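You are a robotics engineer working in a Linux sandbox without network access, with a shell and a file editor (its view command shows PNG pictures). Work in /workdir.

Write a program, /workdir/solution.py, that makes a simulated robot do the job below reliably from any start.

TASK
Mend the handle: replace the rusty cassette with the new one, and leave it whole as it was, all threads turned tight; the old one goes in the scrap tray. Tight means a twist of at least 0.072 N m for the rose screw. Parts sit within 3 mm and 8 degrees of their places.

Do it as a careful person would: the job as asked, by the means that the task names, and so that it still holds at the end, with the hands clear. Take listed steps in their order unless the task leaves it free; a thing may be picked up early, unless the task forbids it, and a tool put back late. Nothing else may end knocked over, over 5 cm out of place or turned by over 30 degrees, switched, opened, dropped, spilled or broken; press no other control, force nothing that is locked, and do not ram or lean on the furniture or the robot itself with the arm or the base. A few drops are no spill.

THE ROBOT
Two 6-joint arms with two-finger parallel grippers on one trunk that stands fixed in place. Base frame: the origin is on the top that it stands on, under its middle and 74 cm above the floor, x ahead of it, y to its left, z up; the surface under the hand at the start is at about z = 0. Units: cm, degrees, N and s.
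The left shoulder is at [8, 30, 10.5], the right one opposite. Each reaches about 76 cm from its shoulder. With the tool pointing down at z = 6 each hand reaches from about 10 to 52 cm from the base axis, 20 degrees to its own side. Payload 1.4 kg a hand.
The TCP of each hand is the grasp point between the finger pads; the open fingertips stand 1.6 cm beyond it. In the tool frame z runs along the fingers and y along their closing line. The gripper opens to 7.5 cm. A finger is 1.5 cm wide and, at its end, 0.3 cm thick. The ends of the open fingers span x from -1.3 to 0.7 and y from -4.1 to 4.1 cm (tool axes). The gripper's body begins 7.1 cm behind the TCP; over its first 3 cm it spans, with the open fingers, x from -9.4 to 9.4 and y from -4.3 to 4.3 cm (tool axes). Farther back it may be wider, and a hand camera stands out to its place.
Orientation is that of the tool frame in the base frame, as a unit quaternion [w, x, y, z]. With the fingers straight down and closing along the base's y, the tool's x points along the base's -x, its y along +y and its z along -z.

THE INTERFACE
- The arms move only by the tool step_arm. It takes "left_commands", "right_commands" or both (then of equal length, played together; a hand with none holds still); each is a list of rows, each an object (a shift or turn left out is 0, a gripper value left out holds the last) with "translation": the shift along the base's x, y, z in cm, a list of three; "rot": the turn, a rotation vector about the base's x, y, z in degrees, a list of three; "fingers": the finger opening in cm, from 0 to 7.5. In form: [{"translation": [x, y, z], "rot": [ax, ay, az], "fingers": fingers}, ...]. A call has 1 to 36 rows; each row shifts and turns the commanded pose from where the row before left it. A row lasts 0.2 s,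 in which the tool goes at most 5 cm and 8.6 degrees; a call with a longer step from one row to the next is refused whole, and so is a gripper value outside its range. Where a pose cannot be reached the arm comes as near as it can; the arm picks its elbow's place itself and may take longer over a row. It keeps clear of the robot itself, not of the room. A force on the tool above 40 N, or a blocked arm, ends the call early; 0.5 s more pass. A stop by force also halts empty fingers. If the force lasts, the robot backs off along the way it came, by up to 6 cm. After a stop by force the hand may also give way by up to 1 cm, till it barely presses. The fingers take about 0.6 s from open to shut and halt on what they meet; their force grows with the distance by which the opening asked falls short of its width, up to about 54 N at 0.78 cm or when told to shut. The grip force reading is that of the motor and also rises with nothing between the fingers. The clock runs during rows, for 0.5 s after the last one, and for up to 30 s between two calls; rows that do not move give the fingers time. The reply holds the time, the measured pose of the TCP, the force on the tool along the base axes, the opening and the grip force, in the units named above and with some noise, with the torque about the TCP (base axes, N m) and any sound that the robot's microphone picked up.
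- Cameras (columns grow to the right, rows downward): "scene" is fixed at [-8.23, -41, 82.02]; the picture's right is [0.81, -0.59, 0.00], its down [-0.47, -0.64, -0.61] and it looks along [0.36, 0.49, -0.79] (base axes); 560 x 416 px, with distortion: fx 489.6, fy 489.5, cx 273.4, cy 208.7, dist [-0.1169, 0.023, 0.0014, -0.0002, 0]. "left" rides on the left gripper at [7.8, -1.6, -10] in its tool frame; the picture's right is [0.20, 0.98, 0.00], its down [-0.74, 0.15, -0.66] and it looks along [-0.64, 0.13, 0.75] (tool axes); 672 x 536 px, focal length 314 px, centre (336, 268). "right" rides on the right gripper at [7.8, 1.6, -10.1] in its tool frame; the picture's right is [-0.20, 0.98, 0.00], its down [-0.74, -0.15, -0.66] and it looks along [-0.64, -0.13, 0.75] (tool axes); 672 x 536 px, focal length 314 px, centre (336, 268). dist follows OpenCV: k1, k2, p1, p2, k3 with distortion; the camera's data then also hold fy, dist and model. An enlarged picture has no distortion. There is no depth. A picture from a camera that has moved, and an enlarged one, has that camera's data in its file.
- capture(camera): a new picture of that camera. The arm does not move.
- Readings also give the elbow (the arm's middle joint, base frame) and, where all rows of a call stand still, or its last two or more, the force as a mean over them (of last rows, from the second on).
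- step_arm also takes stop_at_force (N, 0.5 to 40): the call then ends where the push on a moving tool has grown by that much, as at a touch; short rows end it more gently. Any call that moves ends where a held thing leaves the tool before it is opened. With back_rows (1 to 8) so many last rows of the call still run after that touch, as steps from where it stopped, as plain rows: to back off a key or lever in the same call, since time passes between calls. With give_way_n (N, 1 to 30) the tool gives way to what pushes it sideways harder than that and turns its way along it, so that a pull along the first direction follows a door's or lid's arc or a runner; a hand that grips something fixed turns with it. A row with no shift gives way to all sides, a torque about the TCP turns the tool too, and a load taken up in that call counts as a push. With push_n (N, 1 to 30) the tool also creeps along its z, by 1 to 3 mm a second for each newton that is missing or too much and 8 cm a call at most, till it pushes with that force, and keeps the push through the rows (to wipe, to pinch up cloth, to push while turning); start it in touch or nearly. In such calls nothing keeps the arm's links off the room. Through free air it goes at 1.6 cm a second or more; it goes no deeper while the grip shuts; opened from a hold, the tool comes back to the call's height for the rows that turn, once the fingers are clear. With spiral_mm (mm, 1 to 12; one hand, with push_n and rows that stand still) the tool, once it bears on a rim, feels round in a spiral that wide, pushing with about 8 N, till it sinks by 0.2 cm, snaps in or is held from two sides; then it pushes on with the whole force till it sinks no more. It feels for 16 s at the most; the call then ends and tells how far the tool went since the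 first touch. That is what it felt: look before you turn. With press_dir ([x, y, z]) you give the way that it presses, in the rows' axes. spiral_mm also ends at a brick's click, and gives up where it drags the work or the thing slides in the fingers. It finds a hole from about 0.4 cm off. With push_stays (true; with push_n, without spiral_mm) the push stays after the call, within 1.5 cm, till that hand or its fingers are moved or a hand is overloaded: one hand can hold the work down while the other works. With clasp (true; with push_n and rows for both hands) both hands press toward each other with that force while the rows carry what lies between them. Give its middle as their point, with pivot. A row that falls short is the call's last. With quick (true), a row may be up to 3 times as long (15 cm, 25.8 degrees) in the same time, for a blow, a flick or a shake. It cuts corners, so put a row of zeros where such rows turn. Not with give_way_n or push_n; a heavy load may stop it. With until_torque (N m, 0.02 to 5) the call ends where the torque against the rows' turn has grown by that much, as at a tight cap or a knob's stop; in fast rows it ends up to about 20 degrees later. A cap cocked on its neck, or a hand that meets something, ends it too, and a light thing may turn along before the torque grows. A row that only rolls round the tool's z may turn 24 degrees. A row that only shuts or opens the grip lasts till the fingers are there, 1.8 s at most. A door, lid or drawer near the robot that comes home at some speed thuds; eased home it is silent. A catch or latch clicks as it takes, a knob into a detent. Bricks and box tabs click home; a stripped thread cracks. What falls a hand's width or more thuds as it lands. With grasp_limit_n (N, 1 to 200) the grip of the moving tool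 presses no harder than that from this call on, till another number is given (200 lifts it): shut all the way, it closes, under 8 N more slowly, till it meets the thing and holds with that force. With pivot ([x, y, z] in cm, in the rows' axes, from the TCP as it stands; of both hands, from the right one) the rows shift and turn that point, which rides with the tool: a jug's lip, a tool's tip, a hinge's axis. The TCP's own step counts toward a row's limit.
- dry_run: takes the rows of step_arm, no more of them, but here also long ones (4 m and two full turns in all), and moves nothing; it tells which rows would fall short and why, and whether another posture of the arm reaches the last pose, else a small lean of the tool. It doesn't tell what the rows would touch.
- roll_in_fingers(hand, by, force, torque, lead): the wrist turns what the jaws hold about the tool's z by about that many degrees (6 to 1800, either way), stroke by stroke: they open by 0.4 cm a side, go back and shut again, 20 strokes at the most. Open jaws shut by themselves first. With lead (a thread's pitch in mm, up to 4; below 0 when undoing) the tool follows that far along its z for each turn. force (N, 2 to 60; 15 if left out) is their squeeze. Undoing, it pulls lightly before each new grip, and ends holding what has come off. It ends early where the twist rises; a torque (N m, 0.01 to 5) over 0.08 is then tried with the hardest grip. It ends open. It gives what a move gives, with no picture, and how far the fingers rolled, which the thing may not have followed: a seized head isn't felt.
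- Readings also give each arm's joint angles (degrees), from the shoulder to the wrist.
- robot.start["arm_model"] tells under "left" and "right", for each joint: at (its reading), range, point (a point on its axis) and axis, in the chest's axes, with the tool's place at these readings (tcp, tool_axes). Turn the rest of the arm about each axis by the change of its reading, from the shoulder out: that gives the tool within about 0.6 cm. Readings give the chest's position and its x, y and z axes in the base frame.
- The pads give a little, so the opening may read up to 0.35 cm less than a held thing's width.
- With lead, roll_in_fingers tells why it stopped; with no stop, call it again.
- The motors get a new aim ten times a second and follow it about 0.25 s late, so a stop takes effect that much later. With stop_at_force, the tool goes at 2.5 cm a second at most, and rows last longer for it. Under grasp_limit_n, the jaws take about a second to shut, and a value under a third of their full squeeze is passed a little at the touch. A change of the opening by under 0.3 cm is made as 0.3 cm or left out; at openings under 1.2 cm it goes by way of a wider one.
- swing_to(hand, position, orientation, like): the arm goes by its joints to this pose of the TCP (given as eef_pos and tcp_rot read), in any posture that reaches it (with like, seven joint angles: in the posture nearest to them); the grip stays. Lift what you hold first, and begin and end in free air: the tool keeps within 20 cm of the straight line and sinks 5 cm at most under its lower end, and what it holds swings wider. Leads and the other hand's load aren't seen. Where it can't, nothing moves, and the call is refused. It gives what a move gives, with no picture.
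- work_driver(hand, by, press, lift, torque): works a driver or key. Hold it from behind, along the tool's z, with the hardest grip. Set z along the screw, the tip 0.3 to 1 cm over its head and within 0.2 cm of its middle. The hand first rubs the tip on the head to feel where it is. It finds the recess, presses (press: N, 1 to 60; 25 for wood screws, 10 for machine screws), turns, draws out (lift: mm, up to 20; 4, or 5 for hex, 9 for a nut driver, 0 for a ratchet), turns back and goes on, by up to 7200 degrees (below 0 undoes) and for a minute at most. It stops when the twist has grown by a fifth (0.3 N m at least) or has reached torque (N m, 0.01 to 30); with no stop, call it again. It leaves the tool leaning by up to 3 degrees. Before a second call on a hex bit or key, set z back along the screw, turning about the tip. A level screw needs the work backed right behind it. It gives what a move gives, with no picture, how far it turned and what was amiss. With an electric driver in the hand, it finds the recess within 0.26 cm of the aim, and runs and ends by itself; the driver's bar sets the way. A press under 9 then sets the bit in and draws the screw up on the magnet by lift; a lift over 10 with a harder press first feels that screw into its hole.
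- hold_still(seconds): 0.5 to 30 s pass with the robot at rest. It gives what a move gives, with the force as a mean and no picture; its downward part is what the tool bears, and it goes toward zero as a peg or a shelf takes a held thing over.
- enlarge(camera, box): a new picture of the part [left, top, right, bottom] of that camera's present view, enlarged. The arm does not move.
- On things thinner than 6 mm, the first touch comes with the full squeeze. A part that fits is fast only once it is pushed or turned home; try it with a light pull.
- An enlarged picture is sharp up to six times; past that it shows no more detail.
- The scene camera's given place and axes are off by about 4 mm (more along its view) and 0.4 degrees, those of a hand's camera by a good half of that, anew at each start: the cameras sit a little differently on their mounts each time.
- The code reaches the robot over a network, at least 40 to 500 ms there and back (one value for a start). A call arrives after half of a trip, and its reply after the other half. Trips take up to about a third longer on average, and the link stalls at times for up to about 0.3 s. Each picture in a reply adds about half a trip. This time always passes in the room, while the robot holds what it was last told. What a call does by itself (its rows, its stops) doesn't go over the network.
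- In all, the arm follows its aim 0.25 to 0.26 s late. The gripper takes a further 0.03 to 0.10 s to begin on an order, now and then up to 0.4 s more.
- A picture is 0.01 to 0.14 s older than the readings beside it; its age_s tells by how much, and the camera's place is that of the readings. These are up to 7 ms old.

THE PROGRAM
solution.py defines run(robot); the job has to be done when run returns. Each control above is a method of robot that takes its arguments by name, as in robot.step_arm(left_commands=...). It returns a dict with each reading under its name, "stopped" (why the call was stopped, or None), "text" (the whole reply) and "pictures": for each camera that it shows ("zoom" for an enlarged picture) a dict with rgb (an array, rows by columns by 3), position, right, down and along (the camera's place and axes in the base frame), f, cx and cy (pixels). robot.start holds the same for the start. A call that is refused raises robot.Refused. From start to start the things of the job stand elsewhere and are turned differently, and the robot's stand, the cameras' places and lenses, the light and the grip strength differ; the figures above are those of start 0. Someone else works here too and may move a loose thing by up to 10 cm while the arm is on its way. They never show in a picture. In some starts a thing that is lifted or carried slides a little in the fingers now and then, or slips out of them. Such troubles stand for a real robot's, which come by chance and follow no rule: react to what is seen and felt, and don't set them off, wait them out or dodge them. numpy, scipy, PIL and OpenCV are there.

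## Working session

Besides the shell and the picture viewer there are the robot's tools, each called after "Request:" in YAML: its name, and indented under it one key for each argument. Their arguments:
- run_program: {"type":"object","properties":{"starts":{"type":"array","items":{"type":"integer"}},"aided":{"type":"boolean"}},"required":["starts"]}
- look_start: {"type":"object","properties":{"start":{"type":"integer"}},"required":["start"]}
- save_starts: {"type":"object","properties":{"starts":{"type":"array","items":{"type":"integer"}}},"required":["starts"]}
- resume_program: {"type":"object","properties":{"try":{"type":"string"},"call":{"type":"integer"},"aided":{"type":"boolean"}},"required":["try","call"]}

Start 0 reads:
time_s: 0.0
left_eef_pos: [39.83, 29.76, 13.13]
left_tcp_rot: [0.001, 0.0, 1.0, -0.002]
left_force: [-0.4, -0.6, -0.1]
left_moment: [0.01, 0.01, 0.01]
left_grip_width: 7.5
left_finger_force: 0.0
left_joint angles: [0.3, 24.9, 0.0, 72.6, 82.3, 89.8, 0.3]
left_elbow: [19.1, 29.87, 34.4]
right_eef_pos: [39.89, -29.76, 13.09]
right_tcp_rot: [0.002, 0.001, 1.0, 0.002]
right_force: [-0.1, -0.5, 0.4]
right_moment: [0.01, 0.02, 0.0]
right_grip_width: 7.5
right_finger_force: 0.0
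right_joint angles: [0.2, 24.9, 0.0, 72.8, 82.1, 89.8, 0.4]
right_elbow: [19.1, -29.91, 34.49]
chest position: [-0.0, -0.02, 10.5]
chest axes: [[1.0, 0.0, 0.0], [0.0, 1.0, 0.0], [0.0, 0.0, 1.0]]
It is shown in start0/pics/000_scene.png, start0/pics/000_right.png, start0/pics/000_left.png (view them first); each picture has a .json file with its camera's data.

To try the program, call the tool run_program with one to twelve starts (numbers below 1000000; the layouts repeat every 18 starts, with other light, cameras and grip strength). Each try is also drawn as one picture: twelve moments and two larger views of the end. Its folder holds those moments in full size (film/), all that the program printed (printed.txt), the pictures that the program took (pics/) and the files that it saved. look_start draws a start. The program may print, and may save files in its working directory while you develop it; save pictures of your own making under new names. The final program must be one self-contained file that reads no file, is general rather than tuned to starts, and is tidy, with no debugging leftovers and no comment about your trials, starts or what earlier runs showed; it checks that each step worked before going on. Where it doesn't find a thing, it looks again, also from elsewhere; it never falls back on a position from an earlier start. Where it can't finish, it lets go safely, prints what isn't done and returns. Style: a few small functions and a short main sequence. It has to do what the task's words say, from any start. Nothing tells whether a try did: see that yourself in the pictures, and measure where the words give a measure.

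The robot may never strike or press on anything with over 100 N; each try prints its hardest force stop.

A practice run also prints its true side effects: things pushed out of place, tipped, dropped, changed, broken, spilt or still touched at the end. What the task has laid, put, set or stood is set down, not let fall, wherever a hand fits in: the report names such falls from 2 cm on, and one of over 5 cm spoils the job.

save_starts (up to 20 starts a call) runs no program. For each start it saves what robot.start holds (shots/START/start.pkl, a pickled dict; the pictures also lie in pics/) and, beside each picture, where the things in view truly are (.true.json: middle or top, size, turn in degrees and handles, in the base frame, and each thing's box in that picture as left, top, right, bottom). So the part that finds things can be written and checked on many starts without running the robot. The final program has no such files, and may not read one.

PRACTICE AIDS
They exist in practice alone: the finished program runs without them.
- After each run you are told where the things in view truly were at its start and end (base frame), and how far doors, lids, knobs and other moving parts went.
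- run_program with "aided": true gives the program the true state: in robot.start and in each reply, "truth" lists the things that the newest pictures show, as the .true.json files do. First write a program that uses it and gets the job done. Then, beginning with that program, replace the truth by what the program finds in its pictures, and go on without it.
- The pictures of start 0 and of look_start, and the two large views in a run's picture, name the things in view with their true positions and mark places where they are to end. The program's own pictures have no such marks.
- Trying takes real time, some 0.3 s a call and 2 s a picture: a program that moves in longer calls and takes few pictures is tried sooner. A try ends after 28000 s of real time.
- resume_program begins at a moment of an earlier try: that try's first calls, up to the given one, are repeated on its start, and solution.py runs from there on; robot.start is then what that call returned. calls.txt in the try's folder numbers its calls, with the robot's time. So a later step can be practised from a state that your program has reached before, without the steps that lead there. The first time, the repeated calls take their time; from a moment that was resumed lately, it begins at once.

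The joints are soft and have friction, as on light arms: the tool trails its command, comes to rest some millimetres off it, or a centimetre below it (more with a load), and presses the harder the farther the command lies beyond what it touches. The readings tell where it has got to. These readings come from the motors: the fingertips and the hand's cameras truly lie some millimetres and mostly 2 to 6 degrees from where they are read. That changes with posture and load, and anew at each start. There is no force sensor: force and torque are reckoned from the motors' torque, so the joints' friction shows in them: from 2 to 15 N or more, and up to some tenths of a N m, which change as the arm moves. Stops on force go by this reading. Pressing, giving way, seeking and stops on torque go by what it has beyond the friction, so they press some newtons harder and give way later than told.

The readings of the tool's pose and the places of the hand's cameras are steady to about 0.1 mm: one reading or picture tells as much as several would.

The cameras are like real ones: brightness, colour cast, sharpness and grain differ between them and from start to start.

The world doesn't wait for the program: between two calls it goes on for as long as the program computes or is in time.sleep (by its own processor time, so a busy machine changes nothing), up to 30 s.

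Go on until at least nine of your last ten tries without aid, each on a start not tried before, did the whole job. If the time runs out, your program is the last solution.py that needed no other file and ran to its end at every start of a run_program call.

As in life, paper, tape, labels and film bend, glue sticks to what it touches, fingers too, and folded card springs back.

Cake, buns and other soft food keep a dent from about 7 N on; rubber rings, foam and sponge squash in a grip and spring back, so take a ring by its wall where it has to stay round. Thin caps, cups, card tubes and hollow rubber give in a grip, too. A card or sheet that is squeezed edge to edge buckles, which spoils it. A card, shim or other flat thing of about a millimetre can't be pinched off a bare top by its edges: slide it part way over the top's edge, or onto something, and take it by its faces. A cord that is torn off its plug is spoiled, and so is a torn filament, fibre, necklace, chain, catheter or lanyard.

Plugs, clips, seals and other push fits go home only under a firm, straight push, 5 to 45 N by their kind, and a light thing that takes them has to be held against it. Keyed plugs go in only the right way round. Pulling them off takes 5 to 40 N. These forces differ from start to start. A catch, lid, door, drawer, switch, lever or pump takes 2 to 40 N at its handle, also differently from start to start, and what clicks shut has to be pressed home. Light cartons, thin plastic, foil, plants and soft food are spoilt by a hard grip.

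```bash
cd /workdir; ls -laR . | head -50; for f in start0/pics/*.json; do echo $f; cat $f; echo; done; nproc; python3 -V
```

```text
.:
total 16
drwxr-xr-x  4 agent agent 4096 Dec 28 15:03 .
drwxr-xr-x 22 root  root  4096 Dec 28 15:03 ..
drwxr-xr-x  2 agent agent 4096 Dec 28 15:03 pics
drwxr-xr-x  3 agent agent 4096 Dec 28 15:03 start0

./pics:
total 8
drwxr-xr-x 2 agent agent 4096 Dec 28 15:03 .
drwxr-xr-x 4 agent agent 4096 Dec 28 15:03 ..

./start0:
total 12
drwxr-xr-x 3 agent agent 4096 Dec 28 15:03 .
drwxr-xr-x 4 agent agent 4096 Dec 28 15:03 ..
drwxr-xr-x 2 agent agent 4096 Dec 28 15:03 pics

./start0/pics:
total 1208
drwxr-xr-x 2 agent agent   4096 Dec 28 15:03 .
drwxr-xr-x 3 agent agent   4096 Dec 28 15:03 ..
-rw-r--r-- 1 agent agent    196 Jan  1  1970 000_left.json
-rw-r--r-- 1 agent agent 444779 Jan  1  1970 000_left.png
-rw-r--r-- 1 agent agent    197 Jan  1  1970 000_right.json
-rw-r--r-- 1 agent agent 405543 Jan  1  1970 000_right.png
-rw-r--r-- 1 agent agent    271 Jan  1  1970 000_scene.json
-rw-r--r-- 1 agent agent 358845 Jan  1  1970 000_scene.png
start0/pics/000_left.json
{"position": [32.01, 28.17, 23.17], "right": [-0.2043, 0.9789, -0.0023], "down": [0.7367, 0.1553, 0.6582], "along": [0.6447, 0.1329, -0.7528], "f": 314.2, "cx": 336.0, "cy": 268.0, "age_s": 0.047}
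start0/pics/000_right.json
{"position": [31.99, -28.11, 23.08], "right": [0.2036, 0.9791, 0.0052], "down": [0.7359, -0.1566, 0.6587], "along": [0.6457, -0.1303, -0.7524], "f": 314.2, "cx": 336.0, "cy": 268.0, "age_s": 0.022}
start0/pics/000_scene.json
{"position": [-8.23, -41.0, 82.02], "right": [0.805, -0.5933, 0.0], "down": [-0.4702, -0.638, -0.6098], "along": [0.3618, 0.4909, -0.7926], "f": 489.6, "cx": 273.4, "cy": 208.7, "fy": 489.5, "dist": [-0.1169, 0.023, 0.0014, -0.0002, 0], "model": "radial", "age_s": 0.081}
2
Python 3.13.15
```

View /workdir/start0/pics/000_scene.png

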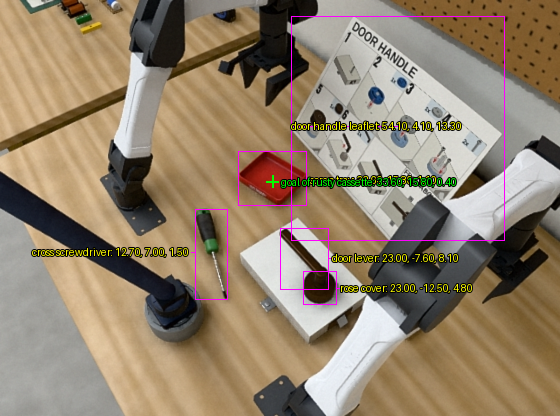

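View /workdir/start0/pics/000_right.png

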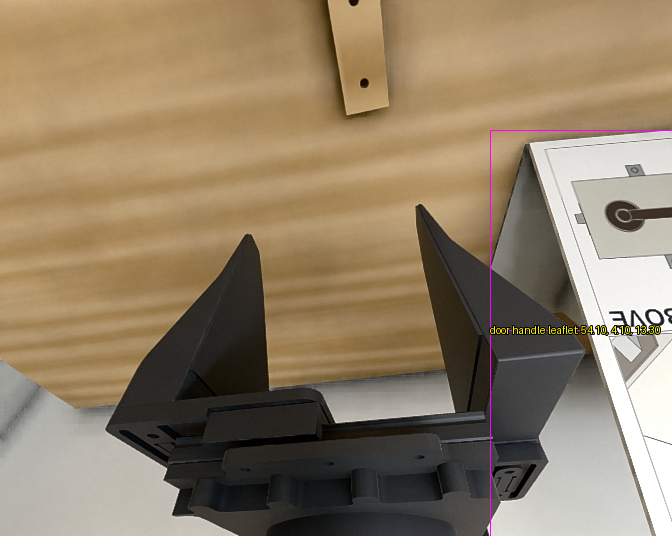

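View /workdir/start0/pics/000_left.png

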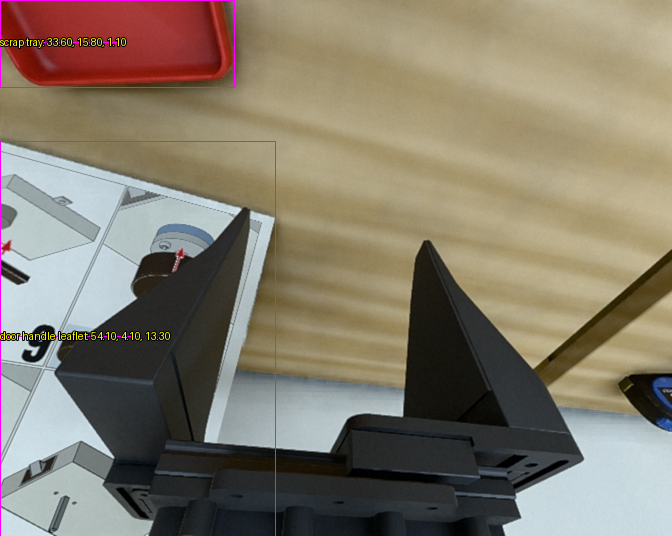

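Request:
save_starts:
  starts: [0,1,2,3,4,5,6,7,8,9,10,11,12,13,14,15,16,17]

```text
shots/0: start.pkl, pics/000_scene.true.json, pics/000_right.true.json, pics/000_left.true.json
shots/1: start.pkl, pics/000_scene.true.json, pics/000_right.true.json, pics/000_left.true.json
shots/2: start.pkl, pics/000_scene.true.json, pics/000_right.true.json, pics/000_left.true.json
shots/3: start.pkl, pics/000_scene.true.json, pics/000_right.true.json, pics/000_left.true.json
shots/4: start.pkl, pics/000_scene.true.json, pics/000_right.true.json, pics/000_left.true.json
shots/5: start.pkl, pics/000_scene.true.json, pics/000_right.true.json, pics/000_left.true.json
shots/6: start.pkl, pics/000_scene.true.json, pics/000_right.true.json, pics/000_left.true.json
shots/7: start.pkl, pics/000_scene.true.json, pics/000_right.true.json, pics/000_left.true.json
shots/8: start.pkl, pics/000_scene.true.json, pics/000_right.true.json, pics/000_left.true.json
shots/9: start.pkl, pics/000_scene.true.json, pics/000_right.true.json, pics/000_left.true.json
shots/10: start.pkl, pics/000_scene.true.json, pics/000_right.true.json, pics/000_left.true.json
shots/11: start.pkl, pics/000_scene.true.json, pics/000_right.true.json, pics/000_left.true.json
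shots/12: start.pkl, pics/000_scene.true.json, pics/000_right.true.json, pics/000_left.true.json
shots/13: start.pkl, pics/000_scene.true.json, pics/000_right.true.json, pics/000_left.true.json
shots/14: start.pkl, pics/000_scene.true.json, pics/000_right.true.json, pics/000_left.true.json
shots/15: start.pkl, pics/000_scene.true.json, pics/000_right.true.json, pics/000_left.true.json
shots/16: start.pkl, pics/000_scene.true.json, pics/000_right.true.json, pics/000_left.true.json
shots/17: start.pkl, pics/000_scene.true.json, pics/000_right.true.json, pics/000_left.true.json
```

```bash
cd /workdir; ls -R shots/0; cat shots/0/pics/*.true.json; python3 -c "
import pickle
d=pickle.load(open('shots/0/start.pkl','rb'))
for k,v in d.items():
    if k=='pictures':
        for c,p in v.items(): print(c,{a:(b.shape if a=='rgb' else b) for a,b in p.items()})
    else: print(k,v)
"
```

```text
shots/0:
pics
start.pkl

shots/0/pics:
000_left.json
000_left.png
000_left.true.json
000_right.json
000_right.png
000_right.true.json
000_scene.json
000_scene.png
000_scene.true.json
{"time_s": 0.0, "things": [{"name": "rose cover", "centre": [23.0, -12.5, 4.8], "size": [5.7, 5.4, 2.6], "yaw": -90.0, "tilt": 0, "foot_top_z": [3.5, 6.1]}, {"name": "door lever", "centre": [23.0, -7.6, 8.1], "size": [12.1, 2.2, 4.0], "yaw": -90.0, "tilt": 0, "foot_top_z": [6.1, 10.1]}, {"name": "handle scrap", "top": [33.6, 15.8, 0.4], "size": [11.4, 9.4], "yaw": -76.0}, {"name": "scrap tray", "centre": [33.6, 15.8, 1.1], "size": [12.0, 10.0, 2.2], "yaw": -76.0, "tilt": 0, "foot_top_z": [0.0, 2.2], "box": [0, 0, 234, 87]}, {"name": "door handle leaflet", "centre": [54.1, 4.1, 13.3], "size": [42.0, 19.3, 26.5], "yaw": -96.0, "tilt": 0, "foot_top_z": [0.0, 26.5], "box": [0, 141, 275, 536]}, {"name": "cross screwdriver",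 "centre": [12.7, 7.0, 1.5], "size": [20.4, 3.4, 3.1], "yaw": -109.0, "tilt": 0, "foot_top_z": [0.0, 3.1], "handles": [[14.5, 12.4, 1.5]]}]}{"time_s": 0.0, "things": [{"name": "rose cover", "centre": [23.0, -12.5, 4.8], "size": [5.7, 5.4, 2.6], "yaw": -90.0, "tilt": 0, "foot_top_z": [3.5, 6.1]}, {"name": "door lever", "centre": [23.0, -7.6, 8.1], "size": [12.1, 2.2, 4.0], "yaw": -90.0, "tilt": 0, "foot_top_z": [6.1, 10.1]}, {"name": "handle scrap", "top": [33.6, 15.8, 0.4], "size": [11.4, 9.4], "yaw": -76.0}, {"name": "scrap tray", "centre": [33.6, 15.8, 1.1], "size": [12.0, 10.0, 2.2], "yaw": -76.0, "tilt": 0, "foot_top_z": [0.0, 2.2]}, {"name": "door handle leaflet", "centre": [54.1, 4.1, 13.3], "size": [42.0, 19.3, 26.5], "yaw": -96.0, "tilt": 0, "foot_top_z": [0.0, 26.5], "box": [490, 130, 672, 536]}, {"name": "cross screwdriver", "centre": [12.7, 7.0, 1.5], "size": [20.4, 3.4, 3.1], "yaw": -109.0, "tilt": 0, "foot_top_z": [0.0, 3.1], "handles": [[14.5, 12.4, 1.5]]}]}{"time_s": 0.0, "things": [{"name": "rose cover", "centre": [23.0, -12.5, 4.8], "size": [5.7, 5.4, 2.6], "yaw": -90.0, "tilt": 0, "foot_top_z": [3.5, 6.1], "box": [303, 271, 336, 304]}, {"name": "door lever", "centre": [23.0, -7.6, 8.1], "size": [12.1, 2.2, 4.0], "yaw": -90.0, "tilt": 0, "foot_top_z": [6.1, 10.1], "box": [280, 228, 328, 289]}, {"name": "handle scrap", "top": [33.6, 15.8, 0.4], "size": [11.4, 9.4], "yaw": -76.0}, {"name": "scrap tray", "centre": [33.6, 15.8, 1.1], "size": [12.0, 10.0, 2.2], "yaw": -76.0, "tilt": 0, "foot_top_z": [0.0, 2.2], "box": [238, 151, 306, 205]}, {"name": "door handle leaflet", "centre": [54.1, 4.1, 13.3], "size": [42.0, 19.3, 26.5], "yaw": -96.0, "tilt": 0, "foot_top_z": [0.0, 26.5], "box": [291, 16, 504, 240]}, {"name": "cross screwdriver", "centre": [12.7, 7.0,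 1.5], "size": [20.4, 3.4, 3.1], "yaw": -109.0, "tilt": 0, "foot_top_z": [0.0, 3.1], "handles": [[14.5, 12.4, 1.5]], "box": [195, 209, 227, 299]}]}stopped None
text time_s: 0.0
left_eef_pos: [39.83, 29.76, 13.13]
left_tcp_rot: [0.001, 0.0, 1.0, -0.002]
left_force: [-0.4, -0.6, -0.1]
left_moment: [0.01, 0.01, 0.01]
left_grip_width: 7.5
left_finger_force: 0.0
left_joint angles: [0.3, 24.9, 0.0, 72.6, 82.3, 89.8, 0.3]
left_elbow: [19.1, 29.87, 34.4]
right_eef_pos: [39.89, -29.76, 13.09]
right_tcp_rot: [0.002, 0.001, 1.0, 0.002]
right_force: [-0.1, -0.5, 0.4]
right_moment: [0.01, 0.02, 0.0]
right_grip_width: 7.5
right_finger_force: 0.0
right_joint angles: [0.2, 24.9, 0.0, 72.8, 82.1, 89.8, 0.4]
right_elbow: [19.1, -29.91, 34.49]
chest position: [-0.0, -0.02, 10.5]
chest axes: [[1.0, 0.0, 0.0], [0.0, 1.0, 0.0], [0.0, 0.0, 1.0]]
time_s 0.0
left_eef_pos [39.83, 29.76, 13.13]
left_tcp_rot [0.001, 0.0, 1.0, -0.002]
left_force [-0.4, -0.6, -0.1]
left_moment [0.01, 0.01, 0.01]
left_grip_width 7.5
left_finger_force 0.0
left_joint angles [0.3, 24.9, 0.0, 72.6, 82.3, 89.8, 0.3]
left_elbow [19.1, 29.87, 34.4]
right_eef_pos [39.89, -29.76, 13.09]
right_tcp_rot [0.002, 0.001, 1.0, 0.002]
right_force [-0.1, -0.5, 0.4]
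right_moment [0.01, 0.02, 0.0]
right_grip_width 7.5
right_finger_force 0.0
right_joint angles [0.2, 24.9, 0.0, 72.8, 82.1, 89.8, 0.4]
right_elbow [19.1, -29.91, 34.49]
chest position [-0.0, -0.02, 10.5]
chest axes [[1.0, 0.0, 0.0], [0.0, 1.0, 0.0], [0.0, 0.0, 1.0]]
scene {'position': array([ -8.23, -41.  ,  82.02]), 'right': array([ 0.805 , -0.5933,  0.    ]), 'down': array([-0.4702, -0.638 , -0.6098]), 'along': array([ 0.3618,  0.4909, -0.7926]), 'f': 489.6, 'cx': 273.4, 'cy': 208.7, 'fy': 489.5, 'dist': array([-0.1169,  0.023 ,  0.0014, -0.0002,  0.    ]), 'model': 'radial', 'age_s': 0.081, 'rgb': (416, 560, 3)}
right {'position': array([ 31.99, -28.11,  23.08]), 'right': array([0.2036, 0.9791, 0.0052]), 'down': array([ 0.7359, -0.1566,  0.6587]), 'along': array([ 0.6457, -0.1303, -0.7524]), 'f': 314.2, 'cx': 336.0, 'cy': 268.0, 'age_s': 0.022, 'rgb': (536, 672, 3)}
left {'position': array([32.01, 28.17, 23.17]), 'right': array([-0.2043,  0.9789, -0.0023]), 'down': array([0.7367, 0.1553, 0.6582]), 'along': array([ 0.6447,  0.1329, -0.7528]), 'f': 314.2, 'cx': 336.0, 'cy': 268.0, 'age_s': 0.047, 'rgb': (536, 672, 3)}
arm_model {'left': {'at': [0.3, 24.9, 0.01, 72.65, 82.31, 89.81, 0.33], 'range': [[-148.0, 173.0], [-88.0, 118.0], [0.0, 0.0], [2.0, 175.0], [-88.0, 88.0], [2.0, 178.0], [-118.0, 118.0]], 'point': [[6.0, 30.0, -4.09], [8.0, 29.99, 0.0], [8.0, 29.99, 0.0], [19.12, 29.93, 23.95], [44.19, 29.8, 26.68], [48.16, 29.78, 19.29], [44.22, 29.79, 15.75]], 'axis': [[0.0, 0.0, -1.0], [0.0053, 1.0, 0.0], [0.0, 0.0, 0.0], [0.0053, 1.0, 0.0], [0.0053, 1.0, 0.0], [1.0, -0.0053, 0.0025], [-0.0024, 0.0034, 1.0]], 'slides': [False, False, False, False, False, False, False], 'tcp': [39.85, 29.74, 2.64], 'tool_axes': [[-1.0, -0.0004, -0.0024], [-0.0004, 1.0, -0.0034], [0.0024,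 -0.0034, -1.0]]}, 'right': {'at': [0.25, 24.87, 0.0, 72.8, 82.11, 89.82, 0.37], 'range': [[-148.0, 173.0], [-88.0, 118.0], [0.0, 0.0], [2.0, 175.0], [-88.0, 88.0], [2.0, 178.0], [-118.0, 118.0]], 'point': [[6.0, -30.0, -4.09], [8.0, -29.99, 0.0], [8.0, -29.99, 0.0], [19.1, -29.94, 23.95], [44.19, -29.83, 26.63], [48.16, -29.82, 19.24], [44.23, -29.82, 15.7]], 'axis': [[0.0, 0.0, 1.0], [-0.0044, 1.0, 0.0], [0.0, 0.0, 0.0], [-0.0044, 1.0, 0.0], [-0.0044, 1.0, 0.0], [-1.0, -0.0044, -0.0038], [0.0038, 0.0032, -1.0]], 'slides': [False, False, False, False, False, False, False], 'tcp': [39.88, -29.77, 2.58], 'tool_axes': [[-1.0, 0.002, -0.0038], [0.002, 1.0, 0.0032], [0.0038, 0.0032, -1.0]]}}
```

```bash
cd /workdir; mkdir -p tmp; python3 -c "
import json
from PIL import Image
for s in range(18):
    d=json.load(open(f'shots/{s}/pics/000_scene.true.json'))
    print(s, json.load(open(f'shots/{s}/pics/000_scene.json'))['position'])
    for t in d['things']:
        if t['name']!='handle scrap': print('   ',t['name'],t.get('centre',t.get('top')),t['size'],t['yaw'],t.get('handles',''))
for k in range(3):
    im=Image.new('RGB',(560*3,416*2))
    for i in range(6):
        im.paste(Image.open(f'shots/{k*6+i}/pics/000_scene.png'),(560*(i%3),416*(i//3)))
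    im.save(f'tmp/m{k}.png')
"
```

```text
0 [-8.23, -41.0, 82.02]
    rose cover [23.0, -12.5, 4.8] [5.7, 5.4, 2.6] -90.0 
    door lever [23.0, -7.6, 8.1] [12.1, 2.2, 4.0] -90.0 
    scrap tray [33.6, 15.8, 1.1] [12.0, 10.0, 2.2] -76.0 
    door handle leaflet [54.1, 4.1, 13.3] [42.0, 19.3, 26.5] -96.0 
    cross screwdriver [12.7, 7.0, 1.5] [20.4, 3.4, 3.1] -109.0 [[14.5, 12.4, 1.5]]
1 [-6.61, 73.39, 115.64]
    new cassette [22.5, -20.5, 0.5] [4.8, 4.9, 1.0] 69.0 
    rose cover [28.0, -2.5, 4.8] [5.7, 5.4, 2.6] -90.0 
    door lever [28.0, 2.4, 8.1] [12.1, 2.2, 4.0] -90.0 
    scrap tray [38.5, 27.8, 1.1] [12.0, 10.0, 2.2] -76.0 
    cross screwdriver [19.6, 22.6, 1.5] [20.4, 3.4, 3.1] -113.0 [[21.9, 27.8, 1.5]]
    door handle leaflet [57.5, -4.6, 13.3] [42.0, 19.3, 26.5] -97.0 
2 [2.4, 48.54, 83.79]
    new cassette [36.4, -33.1, 0.5] [4.8, 4.9, 1.0] 167.0 
    rose cover [33.0, -22.5, 4.8] [5.7, 5.4, 2.6] -90.0 
    door lever [33.0, -17.6, 8.1] [12.1, 2.2, 4.0] -90.0 
    cross screwdriver [32.1, 7.4, 1.5] [20.4, 3.4, 3.1] -118.0 [[34.8, 12.4, 1.5]]
    door handle leaflet [67.3, -19.7, 13.3] [42.0, 19.3, 26.5] -91.0 
    scrap tray [49.9, 2.8, 1.1] [12.0, 10.0, 2.2] -82.0 
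3 [-2.59, 45.54, 84.82]
    new cassette [31.5, -44.4, 0.5] [4.8, 4.9, 1.0] -88.0 
    rose cover [23.0, -17.5, 4.8] [5.7, 5.4, 2.6] -90.0 
    door lever [23.0, -12.6, 8.1] [12.1, 2.2, 4.0] -90.0 
    scrap tray [31.2, 17.5, 1.1] [12.0, 10.0, 2.2] -98.0 
    door handle leaflet [53.7, -8.4, 13.3] [42.0, 19.3, 26.5] -101.0 
    cross screwdriver [11.0, 10.6, 1.5] [20.4, 3.4, 3.1] -94.0 [[11.4, 16.2, 1.5]]
4 [-39.67, 61.35, 105.43]
    new cassette [13.8, -6.8, 0.5] [4.8, 4.9, 1.0] -51.0 
    rose cover [28.0, -2.5, 4.8] [5.7, 5.4, 2.6] -90.0 
    door lever [28.0, 2.4, 8.1] [12.1, 2.2, 4.0] -90.0 
    scrap tray [36.3, 20.9, 1.1] [12.0, 10.0, 2.2] -111.0 
    cross screwdriver [21.3, 31.2, 1.5] [20.4, 3.4, 3.1] -109.0 [[23.2, 36.5, 1.5]]
    door handle leaflet [57.9, 0.4, 13.3] [42.0, 19.3, 26.5] -80.0 
5 [3.97, 58.18, 85.31]
    new cassette [19.7, -23.1, 0.5] [4.8, 4.9, 1.0] -162.0 
    rose cover [33.0, -7.5, 4.8] [5.7, 5.4, 2.6] -90.0 
    door lever [33.0, -2.6, 8.1] [12.1, 2.2, 4.0] -90.0 
    scrap tray [46.1, 24.4, 1.1] [12.0, 10.0, 2.2] -105.0 
    door handle leaflet [65.0, -11.7, 13.3] [42.0, 19.3, 26.5] -97.0 
6 [-16.81, 65.97, 102.08]
    new cassette [45.7, -30.2, 0.5] [4.8, 4.9, 1.0] 122.0 
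    rose cover [33.0, -7.5, 4.8] [5.7, 5.4, 2.6] -90.0 
    door lever [33.0, -2.6, 8.1] [12.1, 2.2, 4.0] -90.0 
    cross screwdriver [21.7, 20.5, 1.5] [20.4, 3.4, 3.1] -128.0 [[25.2, 24.9, 1.5]]
    scrap tray [47.9, 10.0, 1.1] [12.0, 10.0, 2.2] -84.0 
    door handle leaflet [68.7, -3.9, 13.3] [42.0, 19.3, 26.5] -92.0 
7 [-32.52, 80.81, 96.92]
    new cassette [17.6, -20.1, 0.5] [4.8, 4.9, 1.0] 5.0 
    rose cover [33.0, -7.5, 4.8] [5.7, 5.4, 2.6] -90.0 
    door lever [33.0, -2.6, 8.1] [12.1, 2.2, 4.0] -90.0 
    scrap tray [45.1, 23.2, 1.1] [12.0, 10.0, 2.2] -109.0 
    cross screwdriver [18.9, 16.7, 1.5] [20.4, 3.4, 3.1] -115.0 [[21.3, 21.8, 1.5]]
    door handle leaflet [64.3, -7.8, 13.3] [42.0, 19.3, 26.5] -86.0 
8 [7.74, -3.73, 103.94]
    new cassette [29.6, -14.8, 0.5] [4.8, 4.9, 1.0] 86.0 
    rose cover [28.0, -2.5, 4.8] [5.7, 5.4, 2.6] -90.0 
    door lever [28.0, 2.4, 8.1] [12.1, 2.2, 4.0] -90.0 
    scrap tray [40.9, 28.2, 1.1] [12.0, 10.0, 2.2] -97.0 
    cross screwdriver [20.7, 29.5, 1.5] [20.4, 3.4, 3.1] -122.0 [[23.7, 34.3, 1.5]]
    door handle leaflet [61.0, 2.5, 13.3] [42.0, 19.3, 26.5] -98.0 
9 [-7.28, 39.97, 84.19]
    new cassette [31.0, -16.8, 0.5] [4.8, 4.9, 1.0] 157.0 
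    rose cover [33.0, -7.5, 4.8] [5.7, 5.4, 2.6] -90.0 
    door lever [33.0, -2.6, 8.1] [12.1, 2.2, 4.0] -90.0 
    scrap tray [41.6, 19.9, 1.1] [12.0, 10.0, 2.2] -116.0 
    cross screwdriver [26.9, 26.5, 1.5] [20.4, 3.4, 3.1] -66.0 [[24.6, 31.6, 1.5]]
    door handle leaflet [61.3, 6.0, 13.3] [42.0, 19.3, 26.5] -90.0 
10 [-38.69, 97.05, 138.98]
    new cassette [16.9, -7.6, 0.5] [4.8, 4.9, 1.0] 165.0 
    rose cover [33.0, -12.5, 4.8] [5.7, 5.4, 2.6] -90.0 
    door lever [33.0, -7.6, 8.1] [12.1, 2.2, 4.0] -90.0 
    scrap tray [43.0, 19.4, 1.1] [12.0, 10.0, 2.2] -69.0 
    cross screwdriver [26.5, 20.7, 1.5] [20.4, 3.4, 3.1] -103.0 [[27.8, 26.2, 1.5]]
    door handle leaflet [64.8, -12.9, 13.3] [42.0, 19.3, 26.5] -83.0 
11 [-18.46, 48.56, 82.68]
    new cassette [18.8, -15.7, 0.5] [4.8, 4.9, 1.0] 123.0 
    rose cover [28.0, -2.5, 4.8] [5.7, 5.4, 2.6] -90.0 
    door lever [28.0, 2.4, 8.1] [12.1, 2.2, 4.0] -90.0 
    scrap tray [36.3, 30.4, 1.1] [12.0, 10.0, 2.2] -90.0 
    cross screwdriver [20.8, 21.8, 1.5] [20.4, 3.4, 3.1] -56.0 [[17.7, 26.5, 1.5]]
    door handle leaflet [60.0, -3.4, 13.3] [42.0, 19.3, 26.5] -94.0 
12 [-8.11, 50.6, 77.78]
    new cassette [32.7, -25.4, 0.5] [4.8, 4.9, 1.0] -123.0 
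    rose cover [23.0, -22.5, 4.8] [5.7, 5.4, 2.6] -90.0 
    door lever [23.0, -17.6, 8.1] [12.1, 2.2, 4.0] -90.0 
    door handle leaflet [57.0, -5.0, 13.3] [42.0, 19.3, 26.5] -84.0 
    scrap tray [33.5, 0.7, 1.1] [12.0, 10.0, 2.2] -90.0 
    cross screwdriver [15.1, 4.8, 1.5] [20.4, 3.4, 3.1] -84.0 [[14.5, 10.4, 1.5]]
13 [2.46, 3.54, 100.66]
    new cassette [19.1, -21.5, 0.5] [4.8, 4.9, 1.0] -31.0 
    rose cover [33.0, -17.5, 4.8] [5.7, 5.4, 2.6] -90.0 
    door lever [33.0, -12.6, 8.1] [12.1, 2.2, 4.0] -90.0 
    scrap tray [41.1, 14.9, 1.1] [12.0, 10.0, 2.2] -70.0 
    cross screwdriver [25.4, 8.9, 1.5] [20.4, 3.4, 3.1] -102.0 [[26.6, 14.4, 1.5]]
    door handle leaflet [64.3, -5.1, 13.3] [42.0, 19.3, 26.5] -91.0 
14 [-1.02, 65.38, 119.01]
    new cassette [28.7, -20.9, 0.5] [4.8, 4.9, 1.0] 159.0 
    rose cover [33.0, -7.5, 4.8] [5.7, 5.4, 2.6] -90.0 
    door lever [33.0, -2.6, 8.1] [12.1, 2.2, 4.0] -90.0 
    scrap tray [45.5, 25.9, 1.1] [12.0, 10.0, 2.2] -67.0 
    cross screwdriver [31.9, 19.5, 1.5] [20.4, 3.4, 3.1] -93.0 [[32.2, 25.2, 1.5]]
    door handle leaflet [67.8, 1.9, 13.3] [42.0, 19.3, 26.5] -96.0 
15 [-31.89, 70.36, 107.43]
    new cassette [33.9, -24.7, 0.5] [4.8, 4.9, 1.0] -72.0 
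    rose cover [28.0, -2.5, 4.8] [5.7, 5.4, 2.6] -90.0 
    door lever [28.0, 2.4, 8.1] [12.1, 2.2, 4.0] -90.0 
    scrap tray [41.0, 29.5, 1.1] [12.0, 10.0, 2.2] -63.0 
    cross screwdriver [21.2, 32.2, 1.5] [20.4, 3.4, 3.1] -122.0 [[24.2, 37.0, 1.5]]
    door handle leaflet [57.2, -4.7, 13.3] [42.0, 19.3, 26.5] -95.0 
16 [-9.94, -42.3, 85.56]
    new cassette [38.4, -22.4, 0.5] [4.8, 4.9, 1.0] 113.0 
    rose cover [33.0, 2.5, 4.8] [5.7, 5.4, 2.6] -90.0 
    door lever [33.0, 7.4, 8.1] [12.1, 2.2, 4.0] -90.0 
    scrap tray [49.2, 31.5, 1.1] [12.0, 10.0, 2.2] -104.0 
    cross screwdriver [20.4, 26.7, 1.5] [20.4, 3.4, 3.1] -63.0 [[17.9, 31.8, 1.5]]
    door handle leaflet [60.8, -1.0, 13.3] [42.0, 19.3, 26.5] -98.0 
17 [8.74, 16.91, 100.9]
    new cassette [27.1, -38.9, 0.5] [4.8, 4.9, 1.0] 119.0 
    rose cover [33.0, -17.5, 4.8] [5.7, 5.4, 2.6] -90.0 
    door lever [33.0, -12.6, 8.1] [12.1, 2.2, 4.0] -90.0 
    door handle leaflet [61.9, -22.7, 13.3] [42.0, 19.3, 26.5] -106.0 
    scrap tray [50.7, 11.6, 1.1] [12.0, 10.0, 2.2] -58.0 
    cross screwdriver [22.3, 1.5, 1.5] [20.4, 3.4, 3.1] -106.0 [[23.9, 6.9, 1.5]]
```

View /workdir/tmp/m0.png

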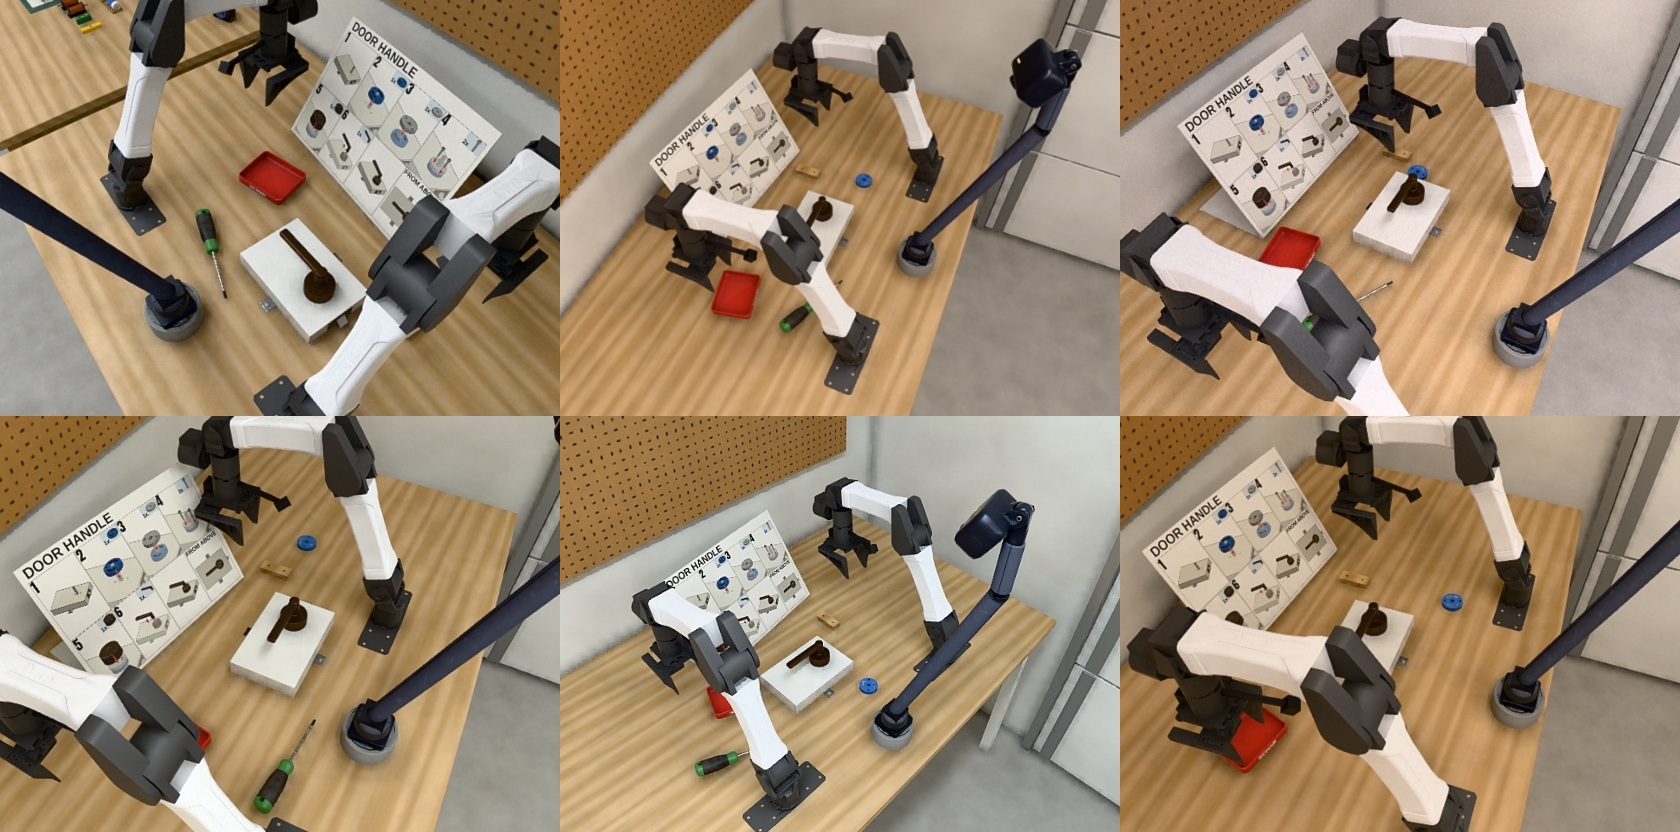

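View /workdir/tmp/m1.png

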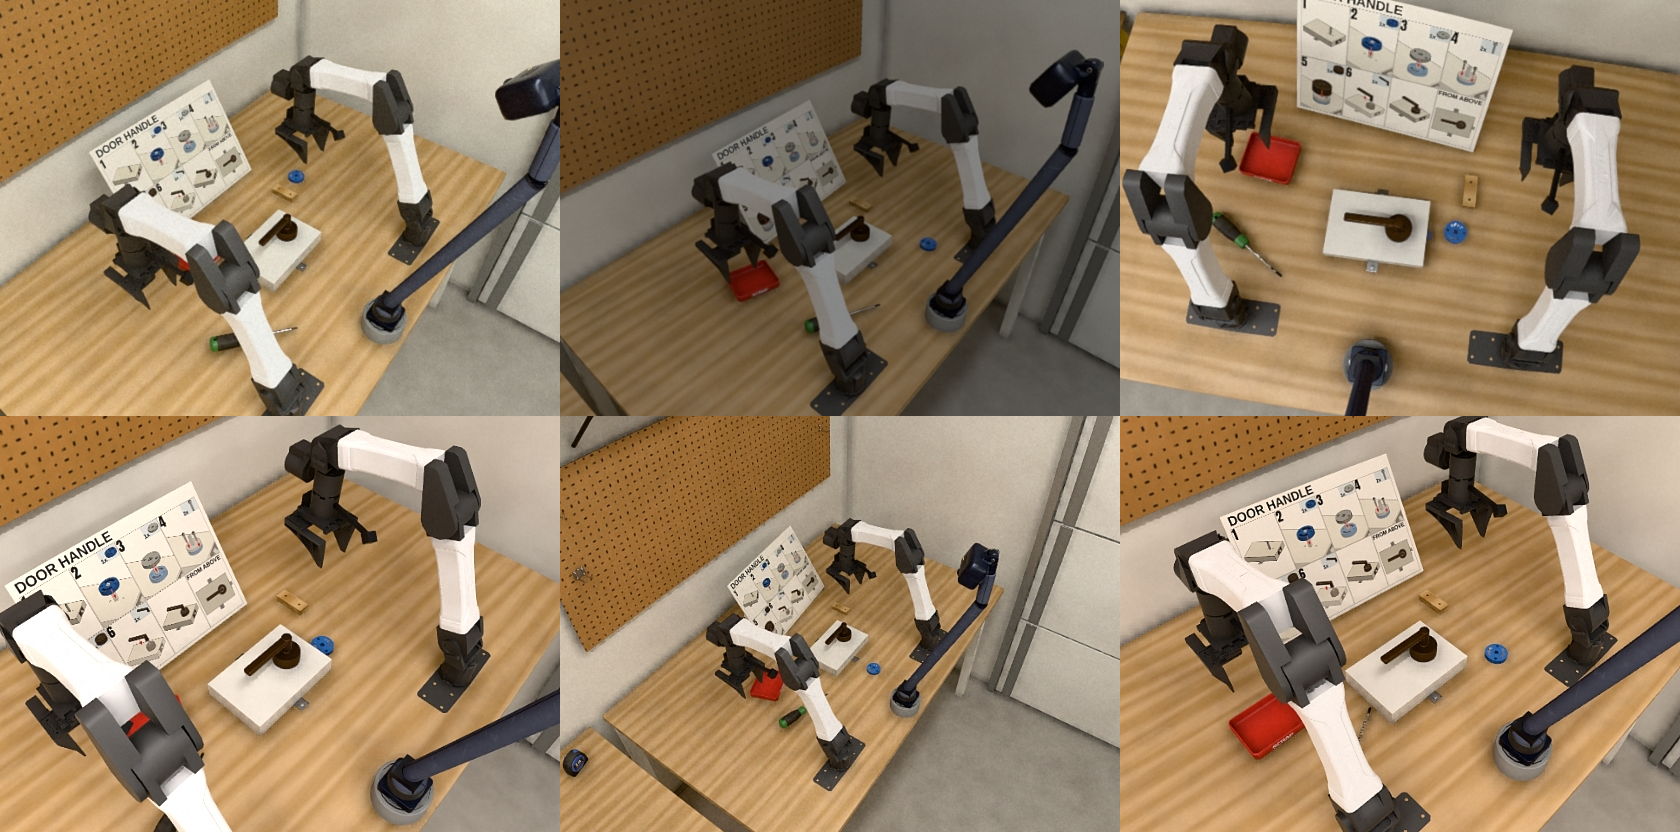

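View /workdir/tmp/m2.png

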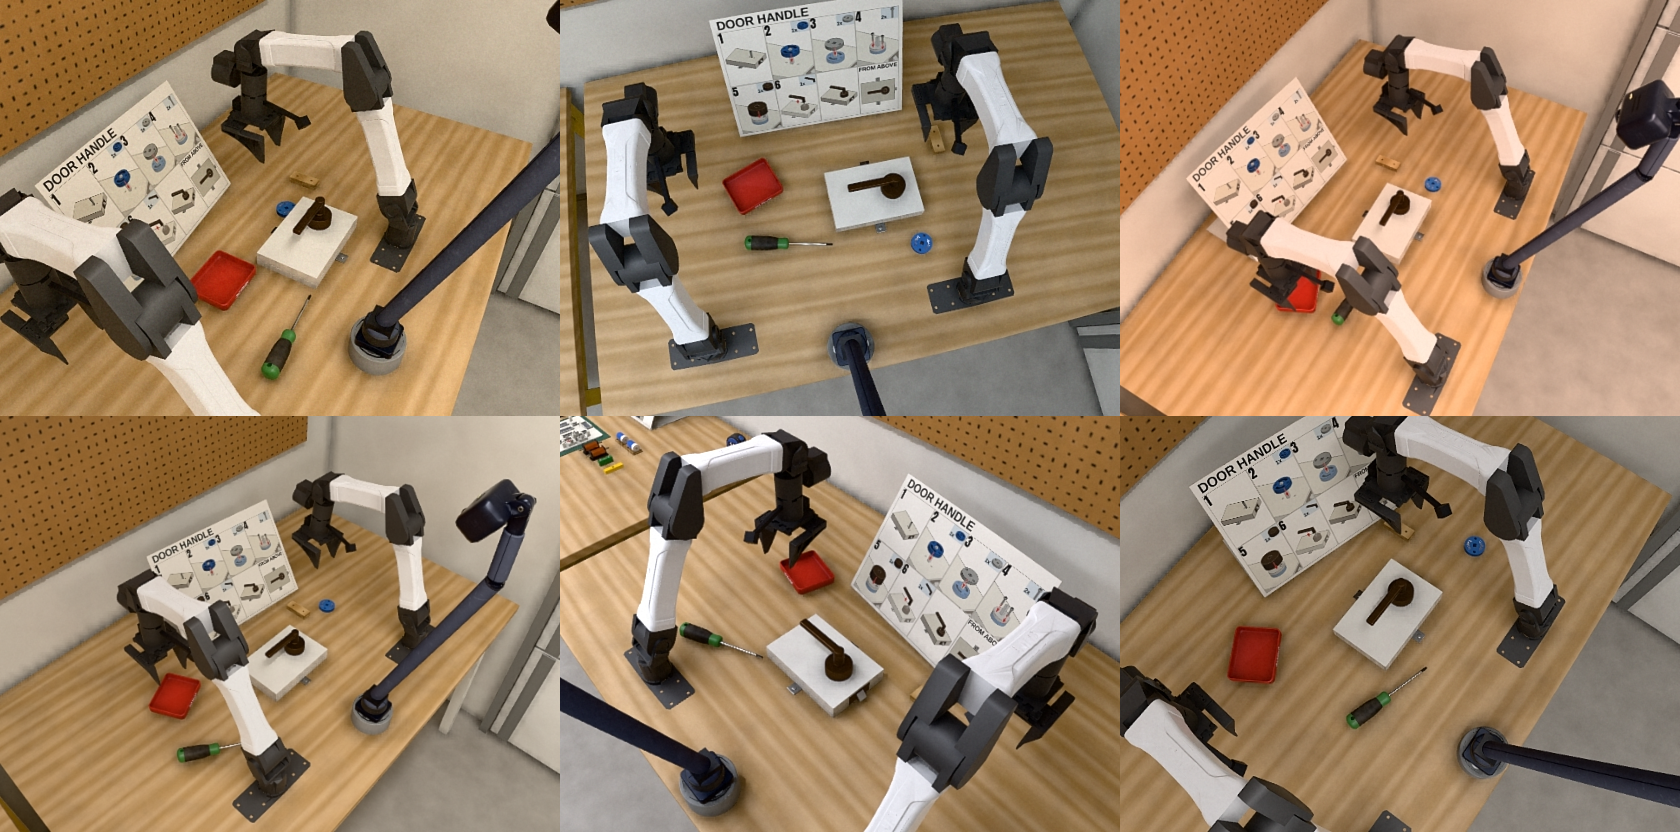

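```bash
cd /workdir; cat > solution.py <<'E'
def run(robot):
    for box in ([145,0,350,140],[150,20,250,90],[240,5,345,80],[160,70,265,140],[245,55,350,125],[255,145,375,240],[350,115,400,160],[340,225,385,260],[175,215,280,270]):
        r=robot.enlarge(camera='scene',box=box)
    print(r['text'])
    print({k:v for k,v in r['pictures']['zoom'].items() if k!='rgb'}, r['pictures']['zoom']['rgb'].shape)
    print([a for a in dir(robot) if not a.startswith('_')])
E
```

```text
(no output)
```

Request:
run_program:
  starts: [13]
  aided: true

```text
start 13: the program ran to its end; ended at 2 s after 9 calls; force stops 0; side effects: none; picture: runs/002_start13/film.png
truly, at the start (base frame, cm): new cassette middle [19.1, -21.5, 0.5], turned -31.0 degrees; rose cover middle [33.0, -17.5, 4.8], turned -90.0 degrees; door lever middle [33.0, -12.6, 8.1], turned -90.0 degrees; handle scrap top [41.1, 14.9, 0.4], turned -70.0 degrees; scrap tray middle [41.1, 14.9, 1.1], turned -70.0 degrees; cross screwdriver middle [25.4, 8.9, 1.5], turned -102.0 degrees; door handle leaflet middle [64.3, -5.1, 13.3], turned -91.0 degrees
truly, at the end (base frame, cm): new cassette middle [19.1, -21.5, 0.5], turned -31.0 degrees; rose cover middle [33.0, -17.5, 4.8], turned -90.0 degrees; door lever middle [33.0, -12.6, 8.1], turned -90.0 degrees; handle scrap top [41.1, 14.9, 0.4], turned -70.0 degrees; scrap tray middle [41.1, 14.9, 1.1], turned -70.0 degrees; cross screwdriver middle [25.4, 8.9, 1.5], turned -102.0 degrees; door handle leaflet middle [64.3, -5.1, 13.3], turned -91.0 degrees
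5.29 times; it has an f, cx and cy of its own
{'position': array([  2.46,   3.54, 100.66]), 'right': array([-0.2091, -0.9779,  0.    ]), 'down': array([-0.9381,  0.2006, -0.2823]), 'along': array([ 0.2761, -0.059 , -0.9593]), 'f': 2338.7, 'cx': 525.1, 'cy': 26.5, 'age_s': 0.029} (414, 560, 3)
['Refused', 'start']
```

```bash
cd /workdir; ls -R runs | head -60; cat runs/002_start13/printed.txt | cut -c1-1500; cat runs/002_start13/calls.txt
cat > mont.py <<'E'
import sys
from PIL import Image, ImageDraw
# usage: mont.py out cols scale files...
out,cols,sc=sys.argv[1],int(sys.argv[2]),float(sys.argv[3])
fs=sys.argv[4:]
ims=[Image.open(f).convert('RGB') for f in fs]
ims=[i.resize((int(i.width*sc),int(i.height*sc)),Image.LANCZOS) for i in ims]
w=max(i.width for i in ims);h=max(i.height for i in ims)
M=Image.new('RGB',(w*cols,h*((len(ims)+cols-1)//cols)))
for k,i in enumerate(ims):
    ImageDraw.Draw(i).text((3,3),'/'.join(fs[k].split('/')[-3::2]),fill=(255,0,255))
    M.paste(i,(w*(k%cols),h*(k//cols)))
M.save(out)
E
python3 mont.py tmp/a.png 3 1 runs/002_start13/pics/*zoom*.png
```

```text
runs:
002_start13

runs/002_start13:
calls.txt
film
film.png
pics
printed.txt
solution.py

runs/002_start13/film:
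00_0s.png
01_0s.png
02_0s.png
03_0s.png
04_0s.png
05_0s.png
06_2s.png
07_2s.png
08_2s.png
09_2s.png
10_2s.png
11_2s.png

runs/002_start13/pics:
000_left.json
000_left.png
000_right.json
000_right.png
000_scene.json
000_scene.png
001_zoom.json
001_zoom.png
002_zoom.json
002_zoom.png
003_zoom.json
003_zoom.png
004_zoom.json
004_zoom.png
005_zoom.json
005_zoom.png
006_zoom.json
006_zoom.png
007_zoom.json
007_zoom.png
008_zoom.json
008_zoom.png
009_zoom.json
009_zoom.png
5.29 times; it has an f, cx and cy of its own
{'position': array([  2.46,   3.54, 100.66]), 'right': array([-0.2091, -0.9779,  0.    ]), 'down': array([-0.9381,  0.2006, -0.2823]), 'along': array([ 0.2761, -0.059 , -0.9593]), 'f': 2338.7, 'cx': 525.1, 'cy': 26.5, 'age_s': 0.029} (414, 560, 3)
['Refused', 'start']
1 0.1 s enlarge
2 0.3 s enlarge
3 0.5 s enlarge
4 0.7 s enlarge
5 0.8 s enlarge
6 1.0 s enlarge
7 1.2 s enlarge
8 1.4 s enlarge
9 1.6 s enlarge
```

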